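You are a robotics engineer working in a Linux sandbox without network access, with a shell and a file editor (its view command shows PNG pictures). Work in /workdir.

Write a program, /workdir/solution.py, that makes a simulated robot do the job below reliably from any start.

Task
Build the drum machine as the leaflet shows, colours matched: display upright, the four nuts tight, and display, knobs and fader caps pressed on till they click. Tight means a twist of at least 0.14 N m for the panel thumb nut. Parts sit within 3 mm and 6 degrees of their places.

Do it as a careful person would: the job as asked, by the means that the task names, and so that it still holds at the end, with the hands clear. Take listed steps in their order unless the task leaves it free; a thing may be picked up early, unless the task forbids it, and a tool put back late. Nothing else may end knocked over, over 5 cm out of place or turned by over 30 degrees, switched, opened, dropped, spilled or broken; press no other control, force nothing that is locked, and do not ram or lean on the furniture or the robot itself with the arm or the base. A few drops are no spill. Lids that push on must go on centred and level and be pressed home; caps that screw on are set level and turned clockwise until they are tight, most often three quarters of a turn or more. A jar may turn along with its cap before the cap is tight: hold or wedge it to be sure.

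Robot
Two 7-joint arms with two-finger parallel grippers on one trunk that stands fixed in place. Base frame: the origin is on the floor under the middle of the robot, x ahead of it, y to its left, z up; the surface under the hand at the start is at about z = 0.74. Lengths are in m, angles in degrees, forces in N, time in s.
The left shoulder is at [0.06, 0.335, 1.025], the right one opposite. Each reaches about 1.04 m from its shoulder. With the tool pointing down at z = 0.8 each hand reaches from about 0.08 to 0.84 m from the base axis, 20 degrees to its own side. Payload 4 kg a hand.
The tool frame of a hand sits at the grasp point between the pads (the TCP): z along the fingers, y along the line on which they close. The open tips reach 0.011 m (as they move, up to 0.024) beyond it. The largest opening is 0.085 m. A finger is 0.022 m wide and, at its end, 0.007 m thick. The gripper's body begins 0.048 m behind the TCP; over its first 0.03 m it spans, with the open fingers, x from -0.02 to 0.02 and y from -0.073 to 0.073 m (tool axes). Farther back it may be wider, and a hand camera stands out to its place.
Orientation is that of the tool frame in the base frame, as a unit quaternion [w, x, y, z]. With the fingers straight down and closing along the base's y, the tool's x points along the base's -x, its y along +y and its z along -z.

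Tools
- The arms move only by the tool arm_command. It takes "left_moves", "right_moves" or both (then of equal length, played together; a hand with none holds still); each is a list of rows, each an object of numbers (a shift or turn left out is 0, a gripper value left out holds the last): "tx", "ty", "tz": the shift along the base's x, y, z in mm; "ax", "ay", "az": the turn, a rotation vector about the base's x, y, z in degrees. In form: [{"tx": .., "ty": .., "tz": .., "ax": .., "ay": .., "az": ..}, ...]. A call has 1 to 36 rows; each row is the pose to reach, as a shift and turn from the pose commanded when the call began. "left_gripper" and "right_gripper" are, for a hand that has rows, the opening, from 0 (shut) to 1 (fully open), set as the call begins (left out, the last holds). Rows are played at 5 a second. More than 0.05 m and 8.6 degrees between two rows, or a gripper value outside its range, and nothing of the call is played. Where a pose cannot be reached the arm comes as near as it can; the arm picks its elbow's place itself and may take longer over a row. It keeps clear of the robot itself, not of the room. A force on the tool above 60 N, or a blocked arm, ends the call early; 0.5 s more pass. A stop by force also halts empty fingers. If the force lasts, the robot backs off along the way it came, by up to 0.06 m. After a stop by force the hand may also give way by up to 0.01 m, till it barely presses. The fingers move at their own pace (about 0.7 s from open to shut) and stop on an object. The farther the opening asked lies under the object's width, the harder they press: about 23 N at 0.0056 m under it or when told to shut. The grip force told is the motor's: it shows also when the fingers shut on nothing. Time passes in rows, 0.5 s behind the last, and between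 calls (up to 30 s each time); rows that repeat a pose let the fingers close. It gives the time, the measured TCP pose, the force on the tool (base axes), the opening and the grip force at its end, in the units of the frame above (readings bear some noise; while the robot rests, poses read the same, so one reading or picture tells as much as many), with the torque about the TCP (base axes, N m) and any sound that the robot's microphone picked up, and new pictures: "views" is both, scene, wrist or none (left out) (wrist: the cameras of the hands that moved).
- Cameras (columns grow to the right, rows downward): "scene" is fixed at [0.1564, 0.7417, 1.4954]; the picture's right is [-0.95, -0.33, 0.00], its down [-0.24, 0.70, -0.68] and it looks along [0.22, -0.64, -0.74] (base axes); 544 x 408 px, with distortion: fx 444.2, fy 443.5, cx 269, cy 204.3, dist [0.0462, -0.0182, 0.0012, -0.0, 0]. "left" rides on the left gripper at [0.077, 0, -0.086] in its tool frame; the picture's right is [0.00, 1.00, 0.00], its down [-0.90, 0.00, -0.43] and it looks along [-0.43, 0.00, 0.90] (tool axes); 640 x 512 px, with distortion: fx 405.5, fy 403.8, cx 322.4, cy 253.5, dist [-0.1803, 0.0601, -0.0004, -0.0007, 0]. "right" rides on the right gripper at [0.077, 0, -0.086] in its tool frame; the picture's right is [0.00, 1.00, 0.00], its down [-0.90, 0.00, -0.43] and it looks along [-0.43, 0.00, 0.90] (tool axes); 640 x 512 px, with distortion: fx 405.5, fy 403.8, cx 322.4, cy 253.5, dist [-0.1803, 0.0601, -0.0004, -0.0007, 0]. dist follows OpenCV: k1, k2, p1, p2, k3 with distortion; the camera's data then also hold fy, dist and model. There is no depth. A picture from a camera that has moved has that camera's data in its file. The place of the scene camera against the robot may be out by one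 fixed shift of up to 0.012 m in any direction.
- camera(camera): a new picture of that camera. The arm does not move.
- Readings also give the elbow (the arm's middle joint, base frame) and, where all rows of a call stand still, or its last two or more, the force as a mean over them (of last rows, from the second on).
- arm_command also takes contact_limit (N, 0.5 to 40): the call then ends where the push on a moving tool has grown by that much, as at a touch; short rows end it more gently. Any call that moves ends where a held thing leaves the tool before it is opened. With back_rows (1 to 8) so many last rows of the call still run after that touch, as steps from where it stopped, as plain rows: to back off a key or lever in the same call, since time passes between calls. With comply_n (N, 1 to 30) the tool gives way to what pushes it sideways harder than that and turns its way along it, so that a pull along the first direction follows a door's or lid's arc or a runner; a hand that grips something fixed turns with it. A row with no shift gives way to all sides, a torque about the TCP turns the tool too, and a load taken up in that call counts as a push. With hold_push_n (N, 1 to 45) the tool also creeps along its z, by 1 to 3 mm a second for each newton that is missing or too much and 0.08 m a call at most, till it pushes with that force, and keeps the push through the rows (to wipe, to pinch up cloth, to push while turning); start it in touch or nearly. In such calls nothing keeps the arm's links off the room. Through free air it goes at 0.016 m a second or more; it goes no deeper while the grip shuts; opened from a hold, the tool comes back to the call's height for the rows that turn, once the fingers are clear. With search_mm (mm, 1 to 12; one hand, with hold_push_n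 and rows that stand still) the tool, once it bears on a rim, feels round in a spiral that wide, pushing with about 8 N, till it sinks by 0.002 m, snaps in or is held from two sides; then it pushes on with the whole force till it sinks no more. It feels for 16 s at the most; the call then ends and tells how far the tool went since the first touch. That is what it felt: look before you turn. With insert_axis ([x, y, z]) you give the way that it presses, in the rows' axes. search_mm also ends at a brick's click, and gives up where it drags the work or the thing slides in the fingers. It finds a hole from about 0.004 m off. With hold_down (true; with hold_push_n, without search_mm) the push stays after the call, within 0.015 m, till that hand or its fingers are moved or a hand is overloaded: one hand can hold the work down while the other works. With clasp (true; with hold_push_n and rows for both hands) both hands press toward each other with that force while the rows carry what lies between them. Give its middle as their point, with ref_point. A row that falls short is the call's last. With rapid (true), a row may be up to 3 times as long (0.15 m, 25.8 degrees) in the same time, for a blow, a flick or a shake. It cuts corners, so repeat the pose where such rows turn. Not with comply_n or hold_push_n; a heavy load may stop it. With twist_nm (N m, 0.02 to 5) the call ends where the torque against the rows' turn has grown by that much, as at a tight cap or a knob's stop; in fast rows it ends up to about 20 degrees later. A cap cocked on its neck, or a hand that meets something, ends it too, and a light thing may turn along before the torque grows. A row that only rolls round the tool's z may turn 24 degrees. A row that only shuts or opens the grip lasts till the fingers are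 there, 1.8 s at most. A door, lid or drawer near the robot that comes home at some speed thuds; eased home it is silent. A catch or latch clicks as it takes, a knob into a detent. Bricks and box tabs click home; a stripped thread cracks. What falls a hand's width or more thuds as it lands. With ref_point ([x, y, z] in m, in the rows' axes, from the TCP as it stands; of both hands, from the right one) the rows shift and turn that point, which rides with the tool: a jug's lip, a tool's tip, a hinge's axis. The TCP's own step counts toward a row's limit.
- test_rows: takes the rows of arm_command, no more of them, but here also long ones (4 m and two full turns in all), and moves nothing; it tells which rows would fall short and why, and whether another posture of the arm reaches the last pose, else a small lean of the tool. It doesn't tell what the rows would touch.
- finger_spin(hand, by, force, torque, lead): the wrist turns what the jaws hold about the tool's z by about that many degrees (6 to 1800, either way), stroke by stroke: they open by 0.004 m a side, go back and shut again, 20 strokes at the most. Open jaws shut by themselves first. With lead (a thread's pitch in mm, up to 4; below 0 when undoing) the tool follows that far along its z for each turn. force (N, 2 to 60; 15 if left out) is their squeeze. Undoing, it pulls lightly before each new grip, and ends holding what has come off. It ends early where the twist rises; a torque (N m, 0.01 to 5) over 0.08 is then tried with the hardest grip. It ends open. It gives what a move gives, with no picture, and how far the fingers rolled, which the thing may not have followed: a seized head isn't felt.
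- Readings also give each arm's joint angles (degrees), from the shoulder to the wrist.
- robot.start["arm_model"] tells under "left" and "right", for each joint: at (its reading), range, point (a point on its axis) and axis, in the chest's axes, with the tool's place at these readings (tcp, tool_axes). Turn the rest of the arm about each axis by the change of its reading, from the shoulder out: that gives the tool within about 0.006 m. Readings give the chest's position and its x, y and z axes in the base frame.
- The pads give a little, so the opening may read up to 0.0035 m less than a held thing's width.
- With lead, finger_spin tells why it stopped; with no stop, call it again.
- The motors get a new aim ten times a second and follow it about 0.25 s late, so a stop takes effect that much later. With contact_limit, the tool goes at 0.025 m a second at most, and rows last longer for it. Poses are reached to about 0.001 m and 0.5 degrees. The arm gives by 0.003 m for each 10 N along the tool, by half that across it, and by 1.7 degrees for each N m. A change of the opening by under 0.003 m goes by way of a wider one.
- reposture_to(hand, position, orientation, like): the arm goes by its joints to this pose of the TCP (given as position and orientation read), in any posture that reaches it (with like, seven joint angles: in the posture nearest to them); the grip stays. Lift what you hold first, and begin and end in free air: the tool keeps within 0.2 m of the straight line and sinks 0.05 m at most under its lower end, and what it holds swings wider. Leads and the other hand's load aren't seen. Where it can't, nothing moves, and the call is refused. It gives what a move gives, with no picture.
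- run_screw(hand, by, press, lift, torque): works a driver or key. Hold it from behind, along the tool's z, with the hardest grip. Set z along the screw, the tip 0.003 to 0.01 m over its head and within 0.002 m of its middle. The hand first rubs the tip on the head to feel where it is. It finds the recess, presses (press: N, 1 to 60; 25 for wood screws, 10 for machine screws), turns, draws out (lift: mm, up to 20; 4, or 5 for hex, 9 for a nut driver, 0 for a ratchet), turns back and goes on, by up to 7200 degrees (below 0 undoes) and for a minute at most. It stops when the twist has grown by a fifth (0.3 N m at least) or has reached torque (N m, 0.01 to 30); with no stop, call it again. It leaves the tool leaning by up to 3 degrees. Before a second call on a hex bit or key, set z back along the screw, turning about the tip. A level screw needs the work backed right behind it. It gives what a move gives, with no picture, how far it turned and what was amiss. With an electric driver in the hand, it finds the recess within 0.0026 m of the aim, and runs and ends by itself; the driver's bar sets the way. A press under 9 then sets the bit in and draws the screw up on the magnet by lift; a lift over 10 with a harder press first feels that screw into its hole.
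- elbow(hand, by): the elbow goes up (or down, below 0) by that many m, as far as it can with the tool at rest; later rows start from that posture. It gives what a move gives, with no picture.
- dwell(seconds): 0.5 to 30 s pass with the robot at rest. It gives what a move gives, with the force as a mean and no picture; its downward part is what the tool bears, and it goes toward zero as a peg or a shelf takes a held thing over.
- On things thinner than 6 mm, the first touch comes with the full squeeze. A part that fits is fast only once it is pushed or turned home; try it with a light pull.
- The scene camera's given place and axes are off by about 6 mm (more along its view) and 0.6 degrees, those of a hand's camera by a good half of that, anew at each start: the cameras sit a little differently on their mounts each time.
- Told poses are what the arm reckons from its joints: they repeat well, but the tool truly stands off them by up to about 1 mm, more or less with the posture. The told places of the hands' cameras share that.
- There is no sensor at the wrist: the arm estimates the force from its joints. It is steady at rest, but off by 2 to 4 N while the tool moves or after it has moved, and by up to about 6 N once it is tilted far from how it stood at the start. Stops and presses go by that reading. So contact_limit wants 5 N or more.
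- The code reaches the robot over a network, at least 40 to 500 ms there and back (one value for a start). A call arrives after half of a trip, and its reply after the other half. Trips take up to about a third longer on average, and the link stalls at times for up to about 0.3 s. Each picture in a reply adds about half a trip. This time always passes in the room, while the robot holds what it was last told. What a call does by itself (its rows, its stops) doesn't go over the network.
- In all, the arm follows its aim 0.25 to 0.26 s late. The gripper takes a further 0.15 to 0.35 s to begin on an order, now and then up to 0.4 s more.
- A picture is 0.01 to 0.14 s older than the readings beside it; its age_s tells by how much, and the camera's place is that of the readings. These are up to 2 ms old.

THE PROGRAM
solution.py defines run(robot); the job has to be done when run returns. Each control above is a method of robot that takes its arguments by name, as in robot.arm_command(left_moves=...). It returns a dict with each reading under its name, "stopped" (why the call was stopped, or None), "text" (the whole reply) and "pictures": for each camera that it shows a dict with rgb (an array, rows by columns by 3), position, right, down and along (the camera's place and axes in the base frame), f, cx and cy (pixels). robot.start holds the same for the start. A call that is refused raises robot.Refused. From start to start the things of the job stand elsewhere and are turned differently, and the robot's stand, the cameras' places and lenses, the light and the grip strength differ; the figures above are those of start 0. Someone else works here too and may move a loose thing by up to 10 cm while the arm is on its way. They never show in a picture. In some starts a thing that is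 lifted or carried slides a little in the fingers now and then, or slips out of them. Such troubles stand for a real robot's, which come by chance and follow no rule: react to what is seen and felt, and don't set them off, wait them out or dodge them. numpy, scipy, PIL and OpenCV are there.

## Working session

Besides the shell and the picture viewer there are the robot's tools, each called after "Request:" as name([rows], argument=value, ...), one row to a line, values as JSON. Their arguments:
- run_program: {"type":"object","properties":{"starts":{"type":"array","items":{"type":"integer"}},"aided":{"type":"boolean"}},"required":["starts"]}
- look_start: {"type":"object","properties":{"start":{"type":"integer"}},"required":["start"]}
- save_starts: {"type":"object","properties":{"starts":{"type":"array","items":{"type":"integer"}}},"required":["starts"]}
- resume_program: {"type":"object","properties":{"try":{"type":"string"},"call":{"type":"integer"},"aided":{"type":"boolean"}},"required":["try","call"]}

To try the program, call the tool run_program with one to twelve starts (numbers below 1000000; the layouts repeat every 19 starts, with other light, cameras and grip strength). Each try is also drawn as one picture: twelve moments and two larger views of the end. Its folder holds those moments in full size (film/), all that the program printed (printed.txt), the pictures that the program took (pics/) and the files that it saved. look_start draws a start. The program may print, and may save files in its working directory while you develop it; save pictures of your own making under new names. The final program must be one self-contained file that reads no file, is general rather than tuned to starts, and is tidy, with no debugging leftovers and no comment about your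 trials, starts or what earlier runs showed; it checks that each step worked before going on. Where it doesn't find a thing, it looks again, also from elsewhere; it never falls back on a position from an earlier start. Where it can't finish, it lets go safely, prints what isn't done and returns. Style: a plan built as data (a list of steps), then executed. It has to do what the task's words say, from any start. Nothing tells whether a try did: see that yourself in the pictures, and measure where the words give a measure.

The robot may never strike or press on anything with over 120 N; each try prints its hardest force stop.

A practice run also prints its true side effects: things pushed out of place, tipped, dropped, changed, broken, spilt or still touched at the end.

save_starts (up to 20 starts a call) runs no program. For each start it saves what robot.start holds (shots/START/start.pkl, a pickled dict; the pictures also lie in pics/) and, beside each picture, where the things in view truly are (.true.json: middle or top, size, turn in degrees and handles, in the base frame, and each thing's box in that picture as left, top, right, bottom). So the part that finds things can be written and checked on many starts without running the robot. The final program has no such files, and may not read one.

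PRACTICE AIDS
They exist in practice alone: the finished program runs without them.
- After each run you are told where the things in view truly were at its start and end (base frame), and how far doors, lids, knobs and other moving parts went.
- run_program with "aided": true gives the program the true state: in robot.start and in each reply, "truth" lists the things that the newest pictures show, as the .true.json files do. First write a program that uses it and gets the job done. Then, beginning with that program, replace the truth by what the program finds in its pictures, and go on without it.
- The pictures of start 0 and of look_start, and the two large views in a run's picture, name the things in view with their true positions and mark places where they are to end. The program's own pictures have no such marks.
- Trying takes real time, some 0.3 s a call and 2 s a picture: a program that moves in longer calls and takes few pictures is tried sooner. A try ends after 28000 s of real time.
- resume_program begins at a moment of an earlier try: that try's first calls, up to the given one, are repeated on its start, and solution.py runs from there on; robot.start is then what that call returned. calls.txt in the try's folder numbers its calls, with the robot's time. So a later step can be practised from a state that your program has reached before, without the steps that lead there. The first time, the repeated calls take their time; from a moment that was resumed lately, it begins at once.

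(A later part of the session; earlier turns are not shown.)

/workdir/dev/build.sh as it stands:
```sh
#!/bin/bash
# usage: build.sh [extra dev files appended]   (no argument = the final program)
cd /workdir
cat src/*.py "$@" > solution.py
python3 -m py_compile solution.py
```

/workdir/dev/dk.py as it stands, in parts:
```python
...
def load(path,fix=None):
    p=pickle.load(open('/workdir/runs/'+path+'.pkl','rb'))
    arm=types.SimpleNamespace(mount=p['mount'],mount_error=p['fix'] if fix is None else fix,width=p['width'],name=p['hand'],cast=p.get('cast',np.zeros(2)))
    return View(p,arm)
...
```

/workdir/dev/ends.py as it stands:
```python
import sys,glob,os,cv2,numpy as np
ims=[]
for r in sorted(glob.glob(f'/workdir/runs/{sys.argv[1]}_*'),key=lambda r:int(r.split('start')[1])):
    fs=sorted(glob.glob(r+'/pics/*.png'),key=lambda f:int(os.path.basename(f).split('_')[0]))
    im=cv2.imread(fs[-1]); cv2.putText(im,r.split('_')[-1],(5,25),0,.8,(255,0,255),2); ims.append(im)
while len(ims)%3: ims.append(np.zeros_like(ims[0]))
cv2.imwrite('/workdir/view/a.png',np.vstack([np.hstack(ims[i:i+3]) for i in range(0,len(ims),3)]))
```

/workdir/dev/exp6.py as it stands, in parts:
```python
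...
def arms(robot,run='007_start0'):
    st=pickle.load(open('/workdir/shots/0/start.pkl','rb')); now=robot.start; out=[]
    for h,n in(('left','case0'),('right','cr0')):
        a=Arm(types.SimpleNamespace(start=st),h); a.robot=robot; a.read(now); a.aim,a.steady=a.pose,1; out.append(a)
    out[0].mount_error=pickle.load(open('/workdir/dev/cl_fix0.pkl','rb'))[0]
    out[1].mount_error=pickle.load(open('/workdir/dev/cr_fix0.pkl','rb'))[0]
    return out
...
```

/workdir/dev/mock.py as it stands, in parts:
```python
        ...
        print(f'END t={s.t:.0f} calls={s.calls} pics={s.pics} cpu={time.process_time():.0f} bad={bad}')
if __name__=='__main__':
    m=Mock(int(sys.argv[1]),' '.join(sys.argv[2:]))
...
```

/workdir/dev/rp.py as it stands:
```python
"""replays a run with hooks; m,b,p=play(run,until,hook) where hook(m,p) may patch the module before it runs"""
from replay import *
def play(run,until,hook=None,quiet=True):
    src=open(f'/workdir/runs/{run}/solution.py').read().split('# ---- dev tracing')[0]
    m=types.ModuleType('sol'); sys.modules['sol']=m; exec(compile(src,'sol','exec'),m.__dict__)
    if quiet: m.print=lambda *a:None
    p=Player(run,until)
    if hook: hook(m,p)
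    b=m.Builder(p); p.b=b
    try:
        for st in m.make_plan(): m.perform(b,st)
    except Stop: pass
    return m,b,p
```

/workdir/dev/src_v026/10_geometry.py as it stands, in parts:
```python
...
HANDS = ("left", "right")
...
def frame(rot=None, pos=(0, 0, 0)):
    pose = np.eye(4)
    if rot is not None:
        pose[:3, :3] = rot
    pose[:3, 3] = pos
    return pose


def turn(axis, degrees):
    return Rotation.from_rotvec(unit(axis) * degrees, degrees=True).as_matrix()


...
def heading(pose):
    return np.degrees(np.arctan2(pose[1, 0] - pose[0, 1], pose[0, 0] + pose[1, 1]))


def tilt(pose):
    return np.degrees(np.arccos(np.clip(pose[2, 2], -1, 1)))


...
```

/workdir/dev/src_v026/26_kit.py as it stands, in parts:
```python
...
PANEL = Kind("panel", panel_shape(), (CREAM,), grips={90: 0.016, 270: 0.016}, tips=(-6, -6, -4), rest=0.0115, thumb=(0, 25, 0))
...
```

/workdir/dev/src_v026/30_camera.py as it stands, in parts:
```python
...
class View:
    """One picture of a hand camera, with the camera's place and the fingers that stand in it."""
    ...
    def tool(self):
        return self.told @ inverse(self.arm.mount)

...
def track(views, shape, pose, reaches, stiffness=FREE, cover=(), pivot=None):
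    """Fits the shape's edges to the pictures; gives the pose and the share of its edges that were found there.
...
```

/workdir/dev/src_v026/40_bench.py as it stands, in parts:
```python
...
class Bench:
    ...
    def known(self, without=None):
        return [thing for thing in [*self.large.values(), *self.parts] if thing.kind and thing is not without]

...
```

```bash
cd /workdir/dev; cat > pm.py <<'E'
"""pm.py RUN n1 n2 ... : montage of pictures by number"""
import sys,glob,cv2,numpy as np
run=sys.argv[1]; ims=[]
for n in sys.argv[2:]:
    f=glob.glob(f'/workdir/runs/{run}/pics/{int(n):03d}_*.png')[0]
    im=cv2.imread(f); cv2.putText(im,f.split('/')[-1][:-4],(5,25),0,.8,(255,0,255),2); ims.append(im)
while len(ims)%3: ims.append(np.zeros_like(ims[0]))
cv2.imwrite('/workdir/view/a.png',np.vstack([np.hstack(ims[i:i+3]) for i in range(0,len(ims),3)]))
E
python3 pm.py 027_start76 238 241 242 243 251 252 259 260 268 269 270 271; cat replay.py; cat trace.py
```

```text
"""replay helpers: R=replies('020_start0'); R[n] = reply of call n (0 = start), with pictures"""
import sys,glob,pickle,types,os
os.environ['OMP_NUM_THREADS']=os.environ['OPENBLAS_NUM_THREADS']='1'
sys.path.insert(0,'/workdir/dev')
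from dk import *
class replies:
    def __init__(s,run):
        s.run=run; s.all=[]; f=open(f'/workdir/runs/{run}/replies.pkl','rb')
        while True:
            try: s.all.append(pickle.load(f))
            except EOFError: break
        s.files={}
        for c in ('left','right'):
            fs=sorted(glob.glob(f'/workdir/runs/{run}/pics/*_{c}.png'),key=lambda f:int(os.path.basename(f).split('_')[0]))
            ns=[n for n,r in enumerate(s.all) if not isinstance(r,str) and c in r['pictures']]
            assert len(fs)==len(ns),(len(fs),len(ns))
            s.files.update({(n,c):f for n,f in zip(ns,fs)})
    def __getitem__(s,n):
        r=s.all[n]
        if n and not isinstance(r,str):
            r=dict(r,pictures={c:dict(p,rgb=cv2.imread(s.files[n,c])[:,:,::-1].copy()) for c,p in r['pictures'].items()})
        return r
class Stop(BaseException): pass
class Player:
    """feeds the recorded replies to the program; raises Stop before call `until`"""
    class Refused(Exception): pass
    def __init__(s,run,until): s.R=replies(run); s.start=s.R[0]; s.n=0; s.until=until; s.sent={}
    def __getattr__(s,name):
        def call(**k):
            if s.n+1>=s.until: raise Stop
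            s.n+=1; s.sent[s.n]=(name,k); r=s.R[s.n]
            if isinstance(r,str): raise s.Refused(r)
            return r
        return call
def state(run,until):
    """the program of that run, replayed: gives its namespace, builder and player"""
    src=open(f'/workdir/runs/{run}/solution.py').read().split('# ---- dev tracing')[0]
    m=types.ModuleType('sol'); sys.modules['sol']=m; exec(compile(src,'sol','exec'),m.__dict__)
    p=Player(run,until); b=m.Builder(p)
    try:
        for st in m.make_plan():
            if not m.perform(b,st): break
    except Stop: pass
    return m,b,p
def viewat(R,n,arm):
    r=R[n]; a=types.SimpleNamespace(mount=arm.mount,mount_error=arm.mount_error,cast=arm.cast,name=arm.name,width=r[arm.name+'_grip_width']); return View(r['pictures'][arm.name],a)
def toolat(R,n,h):
    r=R.all[n]; w,x,y,z=r[h+'_orientation']; return frame(Rotation.from_quat([x,y,z,w]).as_matrix(),r[h+'_position'])


# ---- dev tracing
import pickle as _pickle, sys as _sys, time as _time, traceback as _tb
_now=[0.0,0]; _log=[None]
def note(*a): print(f'[{_now[0]:.0f} #{_now[1]}]',*a,file=_log[0],flush=True)
def ps(T): return f"{np.round(T[:3,3]*1000,1).tolist()} hd{heading(T):.1f} t{tilt(T):.1f}"
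class Recorder:
    def __init__(s,robot,path='replies.pkl'):
        s._r,s.start,s.Refused=robot,robot.start,robot.Refused; s.f=open(path,'wb') if path else None
        if s.f: _pickle.dump(robot.start,s.f)
    def __getattr__(s,name):
        def call(**k):
            _now[1]+=1
            try: r=getattr(s._r,name)(**k)
            except s.Refused as e:
                note('REFUSED',name,str(e)[:200]); s.f and _pickle.dump(str(e),s.f); raise
            _now[0]=r['time']
            if s.f: _pickle.dump(dict(r,pictures={c:dict(p,rgb=None) for c,p in r['pictures'].items()}),s.f); s.f.flush()
            h=k.get('hand') or ('left' if 'left_moves' in k else 'right')
            extra=[l.replace(' (left hand)','').replace(' (right hand)','').replace('the force on the tool changed by as much as was asked','touch').split('; the comm')[0][:110] for l in r['text'].split('\n') if l and not l.startswith(('left','right','chest','time','picture'))]
            opts={a:b for a,b in k.items() if a in('contact_limit','hold_push_n','search_mm','twist_nm')}
            if extra or name!='arm_command' or 'hold_push_n' in k or 'twist_nm' in k: note('   ',name[:9],h,opts or '',np.round(np.array(r[h+'_position'])*1e3,1).tolist(),'F',r[h+'_contact_force'],'w',r[h+'_grip_width'],*(['Tz',r.get(h+'_ft_torque',[0]*3)[2],'j7',round(r[h+'_joint angles'][6])] if 'twist_nm' in k else []),extra)
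            return r
        return call
_track=track
def track(views,shape,pose,*a,**k):
    out=_track(views,shape,pose,*a,**k); who=_sys._getframe(1).f_code.co_name
    if who=='<listcomp>': who=_sys._getframe(2).f_code.co_name
    if who=='follow': who=_sys._getframe(2).f_code.co_name+'>deck'
    if who not in('judge','grip_seen','find_large','find_table','tune_camera'): note('   ',who,f's{out[1]:.2f}',ps(inverse(pose)@out[0]))
    return out
def _wrap(cls,name,say):
    f=getattr(cls,name)
    def g(*a,**k):
        r=f(*a,**k); t=say(r,*a); t and note(t); return r
    setattr(cls,name,g)
def _th(t): return 'none' if t is None else f"{COLOUR_NAMES.get(t.colour,'')} {t.kind.name if t.kind else 'patch'} {np.round(t.place*1e3).astype(int).tolist()} t{tilt(t.pose):.0f}"
_wrap(Sighting,'verdicts',lambda r,s:f"    seen {len(s.views)}v at {np.round(s.place*1e3).astype(int).tolist()}: "+' | '.join(f'{m:.2f} e{e:.2f} {_th(t)}' for m,e,t in r[:2]))
_wrap(Planner,'next_move',lambda m,s,*a:f"  plan {_th(s.thing)}: "+('none' if m is None else f"{m.arm.name} {'seat' if m.seating else 'stage '+ps(m.goal)} cost{m.cost:.1f} w{m.grip.width:.3f}/{m.take.opening:.3f} lean{lean_of(s.thing.pose@m.grip.pose):.0f}"))
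_wrap(Hands,'grasp',lambda r,s,m:f"    grasped w{m.arm.width}")
_wrap(Hands,'press',lambda r,s,*a:f'    pressed {r*1e3:.1f}')
_wrap(Hands,'grip_seen',lambda r,s,v:f'    in hand {ps(s.held.grip.pose@inverse(r))}')
_wrap(Builder,'looks_seated',lambda r,*a:'' if r else '    does not look seated')
_wrap(Planner,'removal',lambda m,s:f'  removal {_th(s.thing)}: '+(ps(m.goal) if m else 'none'))
_wrap(Builder,'lower',lambda r,s,seat,m,spin:f"    lowered {r} {ps(inverse(seat.pose(s.bench)@spin)@m.arm.pose@inverse(m.grip.pose))} F{m.arm.force.tolist()}")
_wrap(Rig,'lettering',lambda r,*a:f'  lettering {r}')
_wrap(Rig,'take_stock',lambda r,s:f"  case {ps(s.bench.large[CASE].pose)} stock {len(s.bench.parts)}: "+' '.join(f"{COLOUR_NAMES.get(p.colour,'k')[0]}{p.breadth*1e3:.0f}@{p.place[0]*1e3:.0f},{p.place[1]*1e3:.0f}" for p in s.bench.parts if not p.fitted))
_wrap(Rig,'tune_camera',lambda r,s,h:f"  cam {np.round(twist_of(s.arms[HANDS.index(h)].mount_error)*[1e3,1e3,1e3,57.3,57.3,57.3],1).tolist()}")
_perform,_run,_init=perform,run,Setback.__init__
def _setback(s,*a): _init(s,*a); note('!! SETBACK',*a)
Setback.__init__=_setback
def perform(b,step):
    note('STEP',step.title)
    ok=_perform(b,step)
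    if not ok: note('FAILED STEP',step.title); print('FAILED STEP',step.title)
    return ok or any(w in step.title for w in ('pad','nut','knob','cap','display'))
def run(robot,path='replies.pkl',log='log.txt'):
    _log[0]=open(log,'w') if log else _sys.stdout
    try: _run(Recorder(robot,path))
    finally: note('END cpu',round(_time.process_time())); print('time',_now[0])
```

View /workdir/view/a.png

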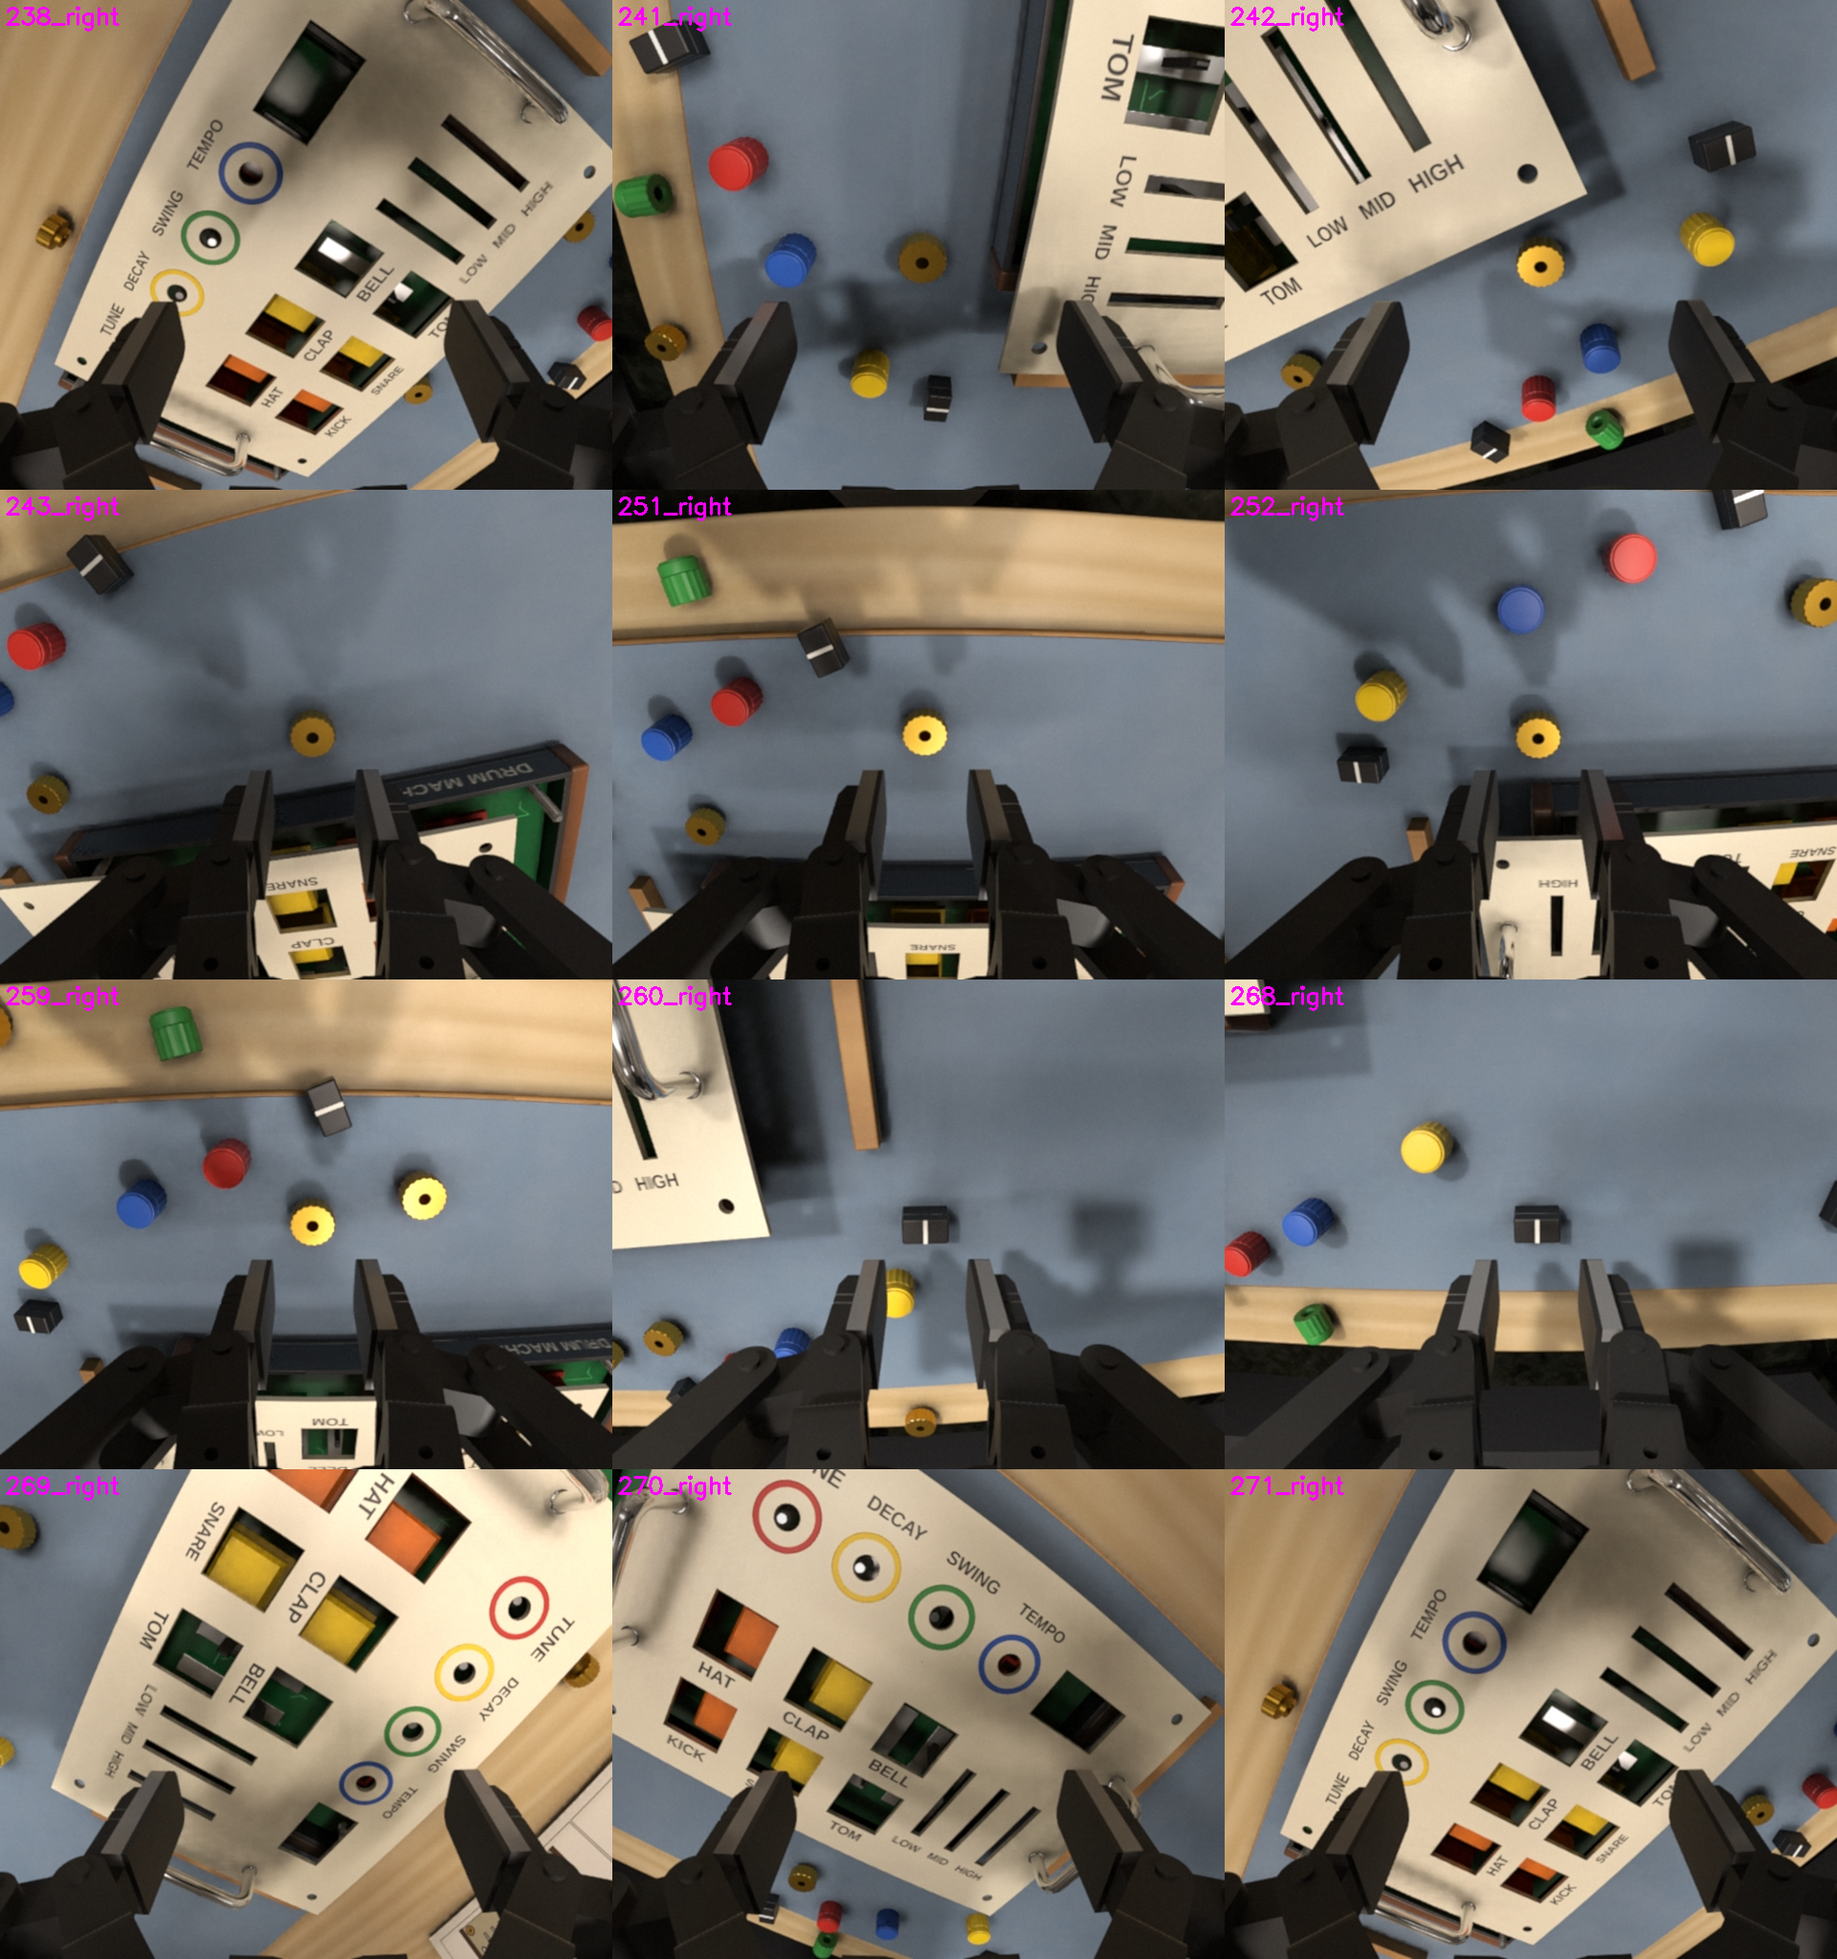

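```bash
cd /workdir/dev; python3 ends.py 027; cp ../view/a.png ../view/ends027.png; cd ..; dev/build.sh dev/trace.py
```

```text
(no output)
```

View /workdir/view/ends027.png

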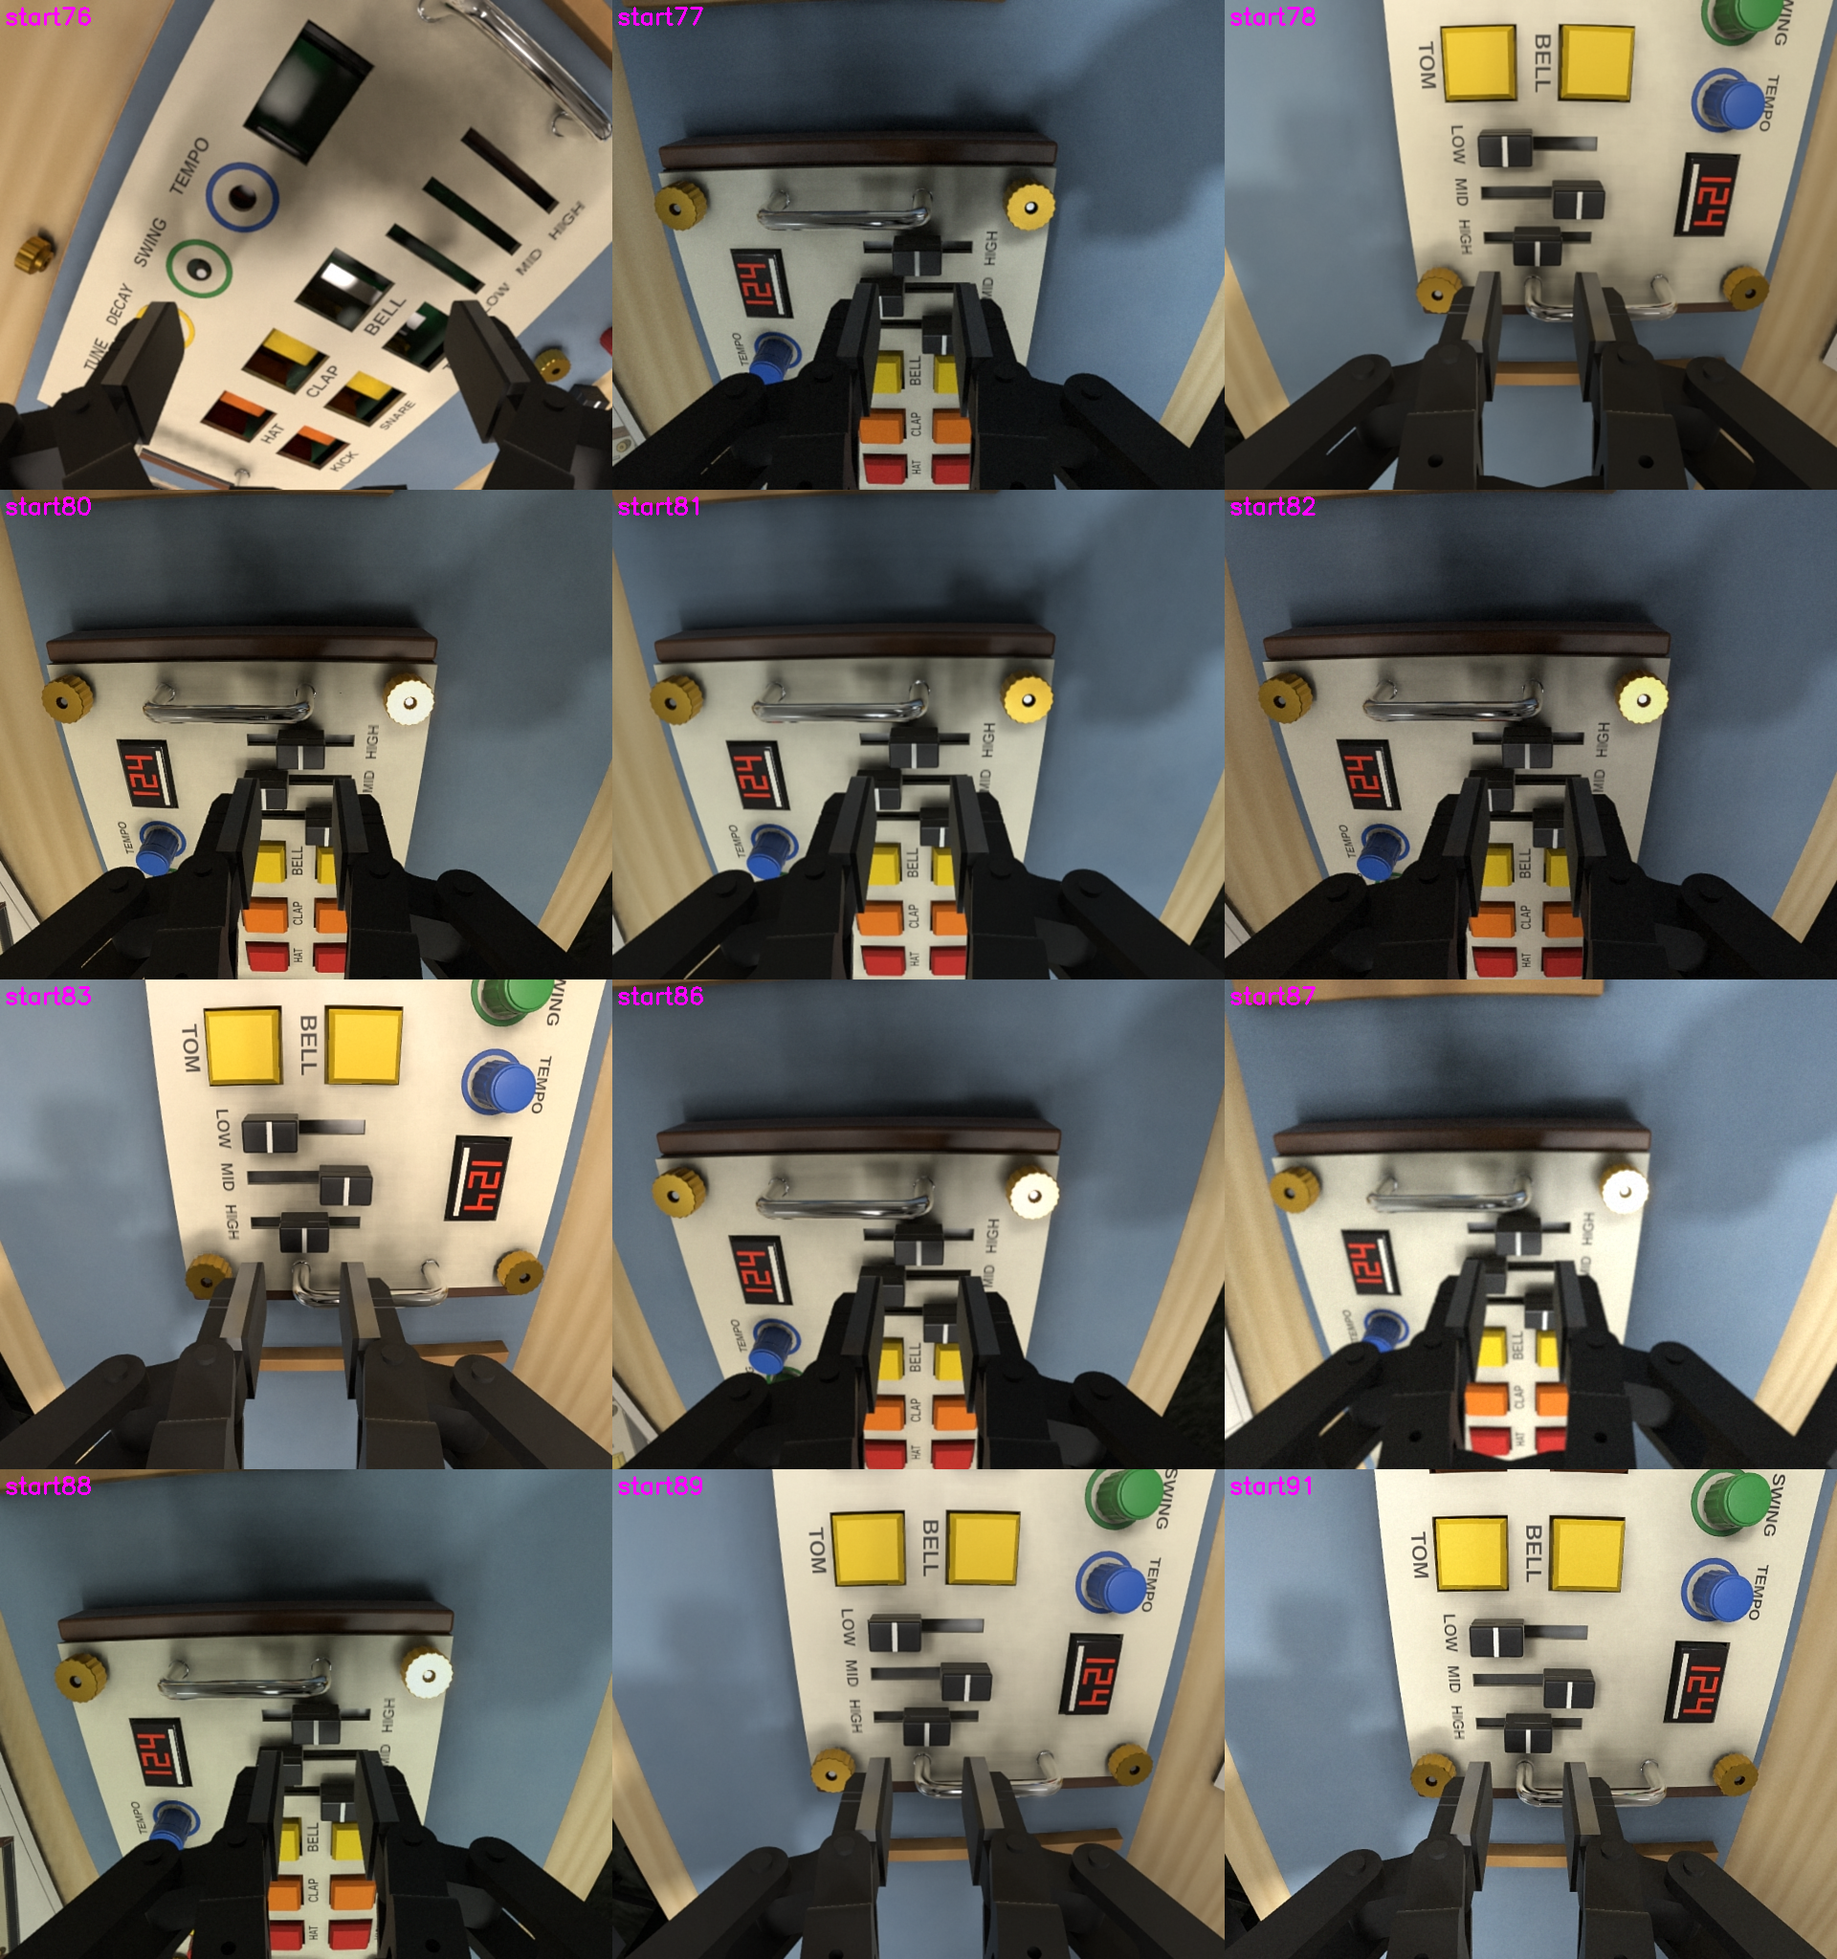

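Request:
run_program(starts=[76])

```text
start 76: the program ran to its end; ended at 1536 s after 472 calls; force stops 0; side effects: none; picture: runs/028_start76/film.png
truly, at the start (base frame, m): drum machine case middle [0.53, 0.04, 0.769], turned -90.0 degrees; drum circuit board middle [0.55, 0.33, 0.776], turned -90.0 degrees; red drum pad middle [0.305, 0.448, 0.757], turned 159.0 degrees; orange drum pad middle [0.427, 0.221, 0.759], turned -16.0 degrees; yellow drum pad middle [0.431, 0.428, 0.759], turned 123.0 degrees; red drum pad middle [0.396, 0.153, 0.759], turned -38.0 degrees; orange drum pad middle [0.358, 0.288, 0.759], turned 57.0 degrees; yellow drum pad middle [0.303, 0.034, 0.756], turned -179.0 degrees; drum machine panel middle [0.547, -0.25, 0.777], turned -90.0 degrees; tempo display middle [0.322, 0.084, 0.758], turned -174.0 degrees; panel thumb nut middle [0.41, 0.053, 0.755], turned -147.0 degrees; panel thumb nut middle [0.657, 0.084, 0.749], turned -89.0 degrees; panel thumb nut middle [0.416, -0.091, 0.755], turned -123.0 degrees; panel thumb nut middle [0.281, -0.159, 0.746], turned 68.0 degrees; red encoder knob middle [0.343, -0.055, 0.758], turned 15.0 degrees; yellow encoder knob middle [0.395, -0.158, 0.758], turned 6.0 degrees
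truly, at the end (base frame, m): drum machine case middle [0.531, 0.041, 0.769], turned -90.0 degrees; drum circuit board middle [0.531, 0.042, 0.776], turned -90.0 degrees; red drum pad middle [0.482, 0.114, 0.774], turned -180.0 degrees; orange drum pad middle [0.525, 0.07, 0.774], turned 0.0 degrees; yellow drum pad middle [0.525, 0.026, 0.774], turned 90.0 degrees; red drum pad middle [0.525, 0.114, 0.774], turned 1.0 degrees; orange drum pad middle [0.481, 0.07, 0.774], turned 0.0 degrees; yellow drum pad middle [0.481, 0.026, 0.774], turned 89.0 degrees; drum machine panel middle [0.531, 0.042, 0.791], turned -90.0 degrees; tempo display middle [0.577, -0.027, 0.772], turned -91.0 degrees; panel thumb nut middle [0.602, -0.071, 0.784], turned -76.0 degrees; panel thumb nut middle [0.603, 0.153, 0.784], turned -130.0 degrees; panel thumb nut middle [0.458, -0.07, 0.784], turned 71.0 degrees; red encoder knob middle [0.577, 0.116, 0.788], turned 46.0 degrees; yellow encoder knob middle [0.577, 0.082, 0.788], turned 36.0 degrees; green encoder knob middle [0.577, 0.048, 0.788], turned -124.0 degrees
fit the rear yellow pad: the pad is not where it was
The drum machine is built.
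time 1535.6
```

```bash
cd /workdir/dev; python3 pm.py 027_start76 177 179 181 185 188 190 191 192 193 194 195 204 205 207 208; grep -n "STEP" ../runs/028_start76/log.txt | head -20
```

```text
1:[0 #0] STEP survey the bench
3:[47 #12] STEP calibrate the right camera
15:[76 #17] STEP calibrate the left camera
27:[102 #23] STEP spot the small parts
29:[102 #23] STEP make the case ready
31:[113 #24] STEP fit the board
41:[154 #39] STEP fit the rear red pad
51:[178 #49] STEP fit the rear orange pad
61:[204 #59] STEP fit the rear yellow pad
76:[258 #77] STEP fit the front red pad
92:[316 #99] STEP fit the front orange pad
102:[345 #109] STEP fit the front yellow pad
114:[390 #124] STEP fit the display
131:[494 #153] STEP fit the panel
141:[535 #168] STEP fit the rear left nut
162:[706 #215] STEP fit the front left nut
189:[889 #269] STEP fit the front right nut
210:[1047 #316] STEP fit the rear right nut
240:[1320 #388] STEP fit the red knob
248:[1341 #397] STEP fit the yellow knob
```

View /workdir/view/a.png

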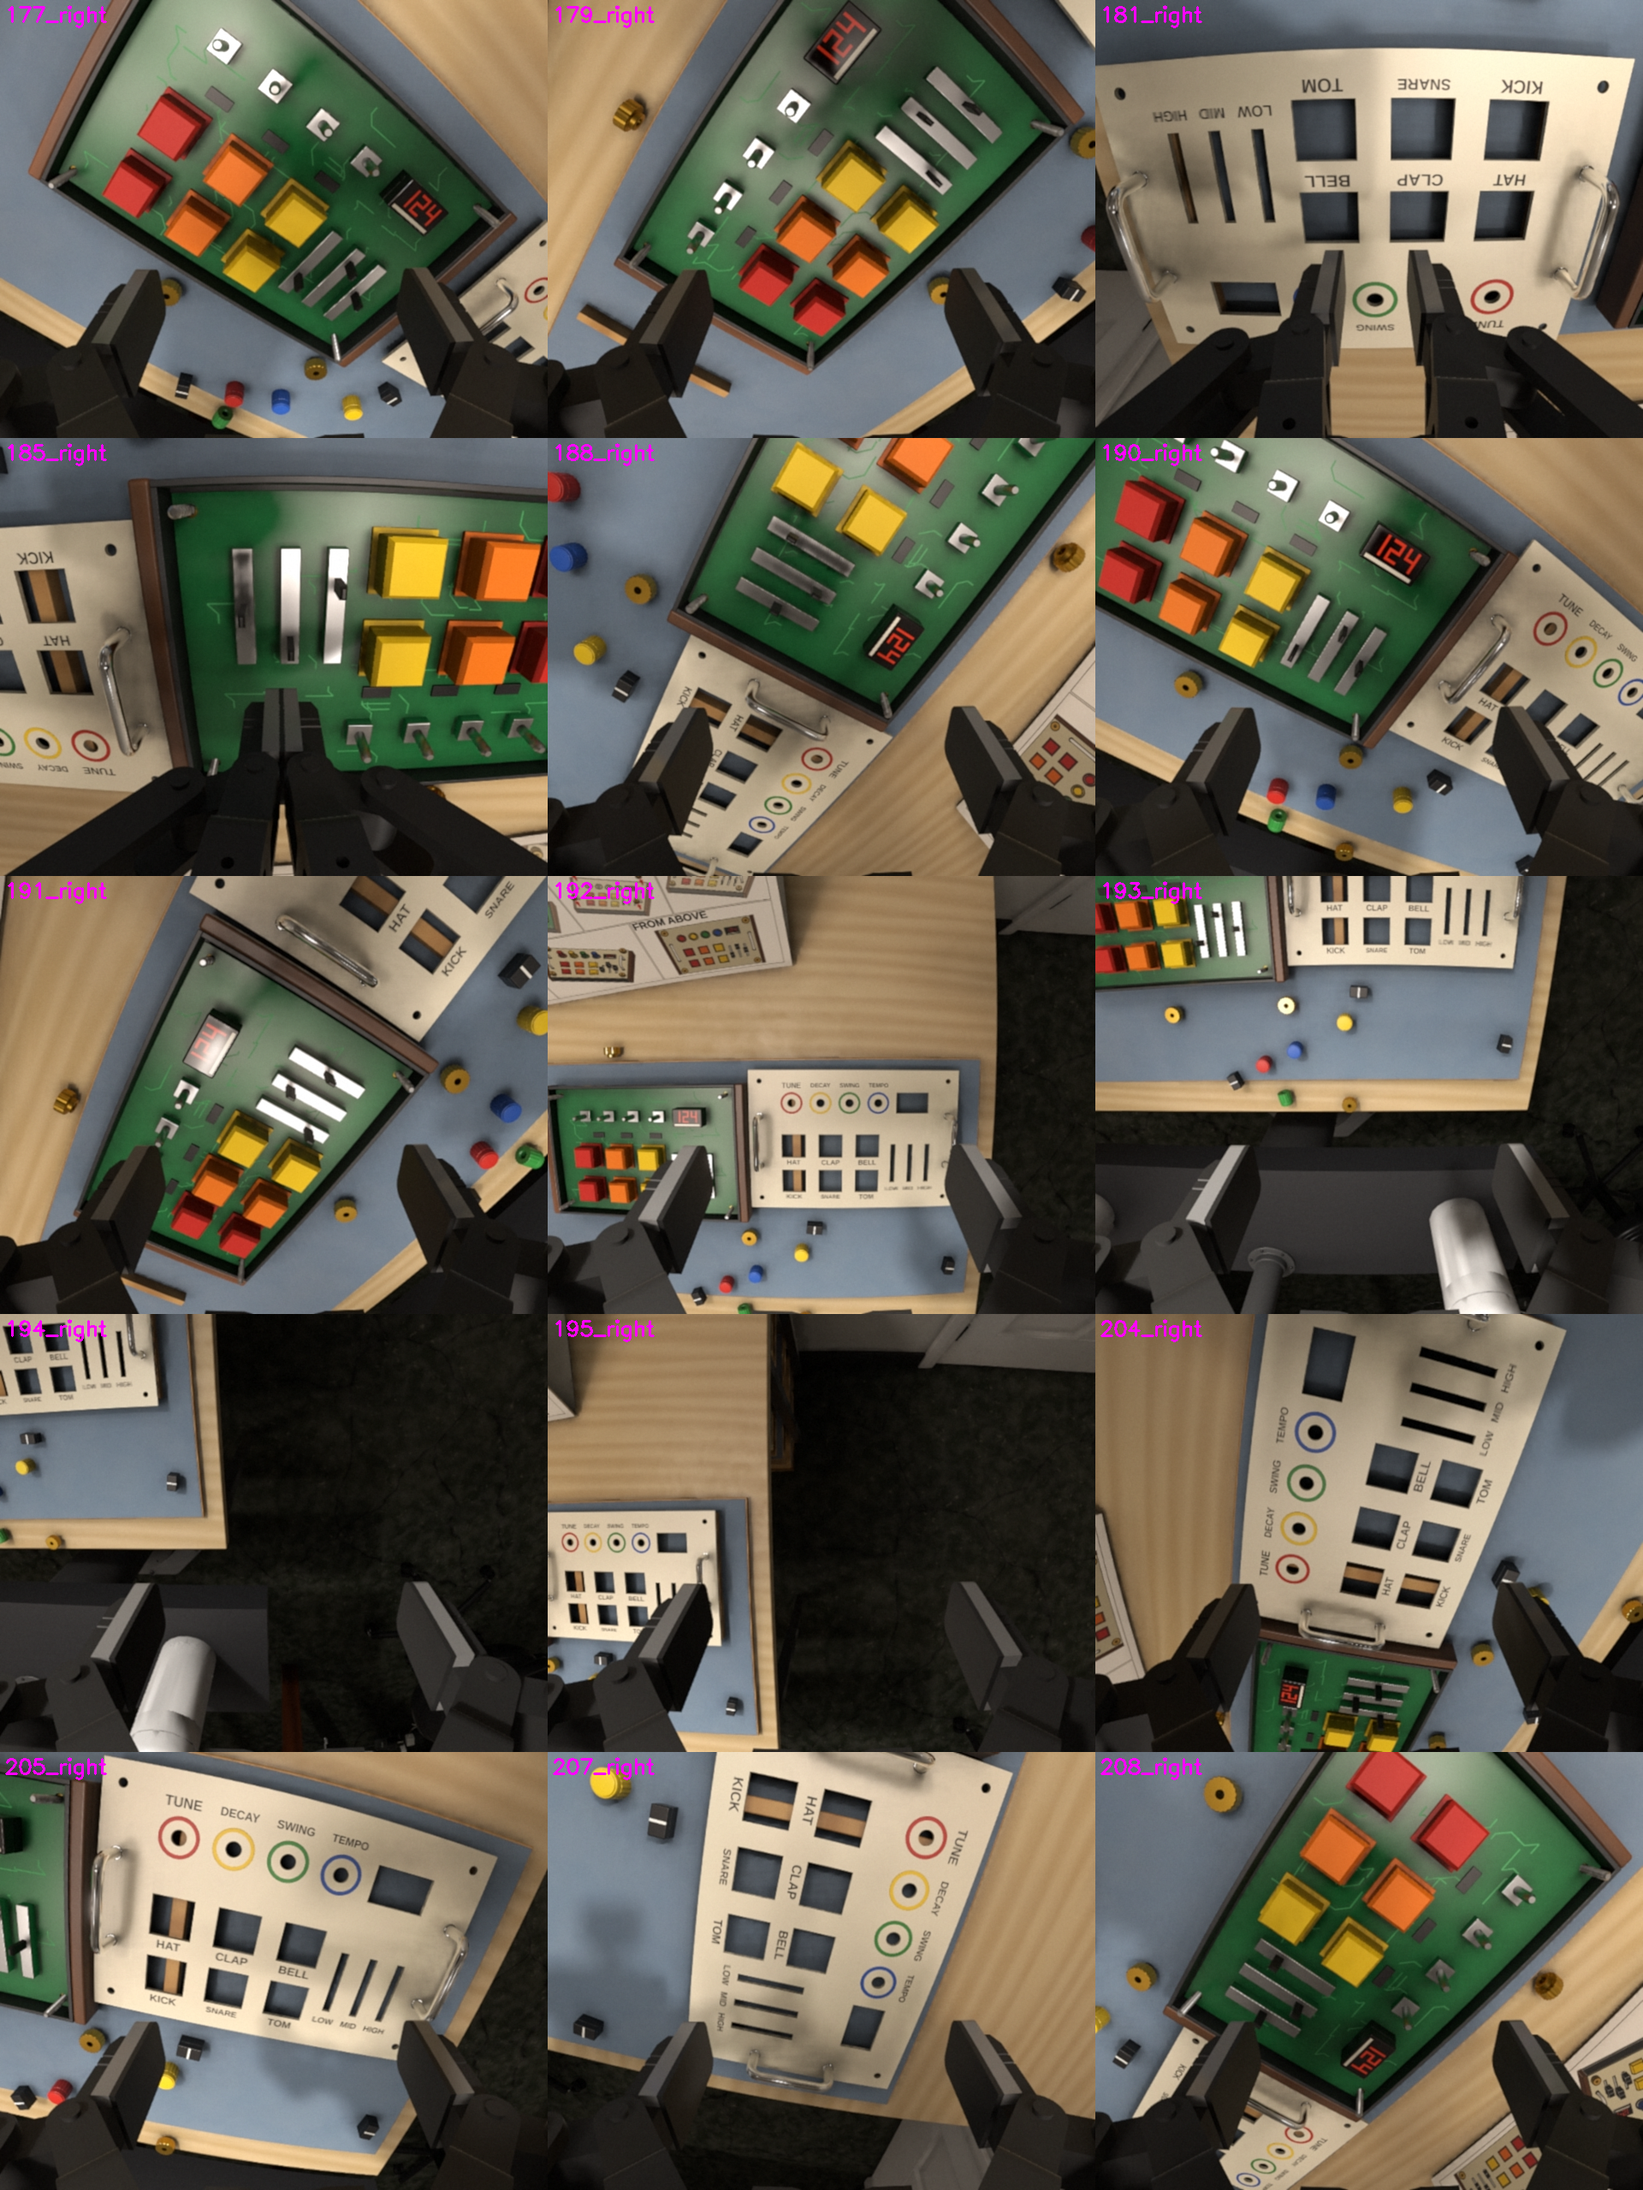

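```bash
cd /workdir/dev; cat > t76.py <<'E'
from rp import *
import json,copy,importlib
def build(src=None):
    m,b,p=play('028_start76',154)
    return m,b
def loadview(m,b,run,n,width=0.085):
    f=glob.glob(f'/workdir/runs/{run}/pics/{n:03d}_*.png')[0]; hand=f.split('_')[-1][:-4]
    pic=json.load(open(f[:-4]+'.json')); pic['rgb']=cv2.imread(f)[:,:,::-1].copy()
    arm=b.rig.arms[m.HANDS.index(hand)]; arm.width=width
    return m.View(pic,arm)
def ps(m,T): return f"{np.round(T[:3,3]*1000,1).tolist()} hd{m.heading(T):.1f} t{m.tilt(T):.1f}"
if __name__=='__main__':
    m,b=build(); B=b.bench; run='027_start76'
    pan=B.large[m.PANEL]; print(ps(m,pan.pose), ps(m,B.large[m.CASE].pose), ps(m,B.rests[m.PANEL].pose))
    for n in (211,215,219,220,221,224,225,226,227,235,237,238,269,270,271,272,273,274,275,284,285,286,287,288,290):
        v=loadview(m,b,run,n); print(n,ps(m,v.tool), 'axis hits z=.79', np.round((v.tool[:3,3]+v.tool[:3,2]*(0.79-v.tool[2,3])/v.tool[2,2])*1e3))
    vs=[loadview(m,b,run,n) for n in (269,270,271)]
    true=m.frame(m.turn(m.Z,-90),(0.532,0.004,0.793))
    for cover in ((),[t for t in B.known(pan) if t.fitted or t.kind is m.CASE]):
        p,s=m.track(vs,m.PANEL.shape,true,m.WIDE_FIT,m.FREE,cover); print(ps(m,p),s)
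E
python3 t76.py
```

```text
[547.9, -248.2, 763.4] hd-90.4 t0.2 [531.4, 41.5, 747.6] hd-90.4 t0.0 [547.9, -248.2, 763.4] hd-90.4 t0.0
211 [540.8, -215.8, 832.8] hd-40.4 t179.6 axis hits z=.79 [ 541. -216.  790.]
215 [525.0, 39.3, 839.2] hd-67.1 t179.9 axis hits z=.79 [525.  39. 790.]
219 [532.0, 31.6, 894.0] hd-27.1 t179.9 axis hits z=.79 [532.  32. 790.]
220 [532.0, 31.0, 893.9] hd148.7 t179.9 axis hits z=.79 [532.  31. 790.]
221 [532.1, 31.9, 893.2] hd55.8 t179.8 axis hits z=.79 [533.  32. 790.]
224 [553.5, -89.9, 1060.3] hd-179.9 t159.8 axis hits z=.79 [653. -90. 790.]
225 [368.1, -90.3, 1071.3] hd57.8 t179.7 axis hits z=.79 [367. -89. 790.]
226 [367.7, -379.7, 1071.4] hd114.7 t179.9 axis hits z=.79 [ 367. -379.  790.]
227 [553.7, -380.0, 1060.2] hd-179.9 t160.1 axis hits z=.79 [ 652. -380.  790.]
235 [539.4, -8.0, 856.3] hd-6.3 t179.8 axis hits z=.79 [540.  -8. 790.]
237 [539.8, -7.8, 855.5] hd69.4 t179.8 axis hits z=.79 [540.  -8. 790.]
238 [539.4, -7.5, 855.5] hd116.6 t179.9 axis hits z=.79 [539.  -8. 790.]
269 [539.1, -7.7, 856.1] hd154.8 t180.0 axis hits z=.79 [539.  -8. 790.]
270 [539.0, -8.0, 855.3] hd137.3 t179.9 axis hits z=.79 [539.  -8. 790.]
271 [539.4, -8.0, 855.9] hd78.8 t179.9 axis hits z=.79 [539.  -8. 790.]
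272 [573.9, -139.7, 1060.7] hd-178.7 t160.0 axis hits z=.79 [ 673. -139.  790.]
273 [388.4, -139.8, 1071.1] hd-125.7 t179.9 axis hits z=.79 [ 389. -140.  790.]
274 [388.2, -429.6, 1070.4] hd-155.6 t179.9 axis hits z=.79 [ 389. -429.  790.]
275 [573.2, -429.7, 1061.0] hd-179.2 t159.8 axis hits z=.79 [ 673. -429.  790.]
284 [536.0, 2.8, 853.2] hd50.3 t179.8 axis hits z=.79 [536.   3. 790.]
285 [535.7, 3.0, 852.9] hd58.7 t179.9 axis hits z=.79 [536.   3. 790.]
286 [536.0, 2.2, 854.0] hd59.9 t179.8 axis hits z=.79 [536.   3. 790.]
287 [536.0, 2.2, 853.8] hd67.8 t179.8 axis hits z=.79 [536.   2. 790.]
288 [535.3, 2.3, 852.7] hd92.5 t179.6 axis hits z=.79 [536.   2. 790.]
290 [535.4, 2.6, 852.3] hd121.2 t179.8 axis hits z=.79 [536.   3. 790.]
[533.4, 5.9, 792.1] hd-90.4 t0.7 0.8781614500738955
[533.4, 5.9, 792.1] hd-90.4 t0.7 0.8781614500738955
```

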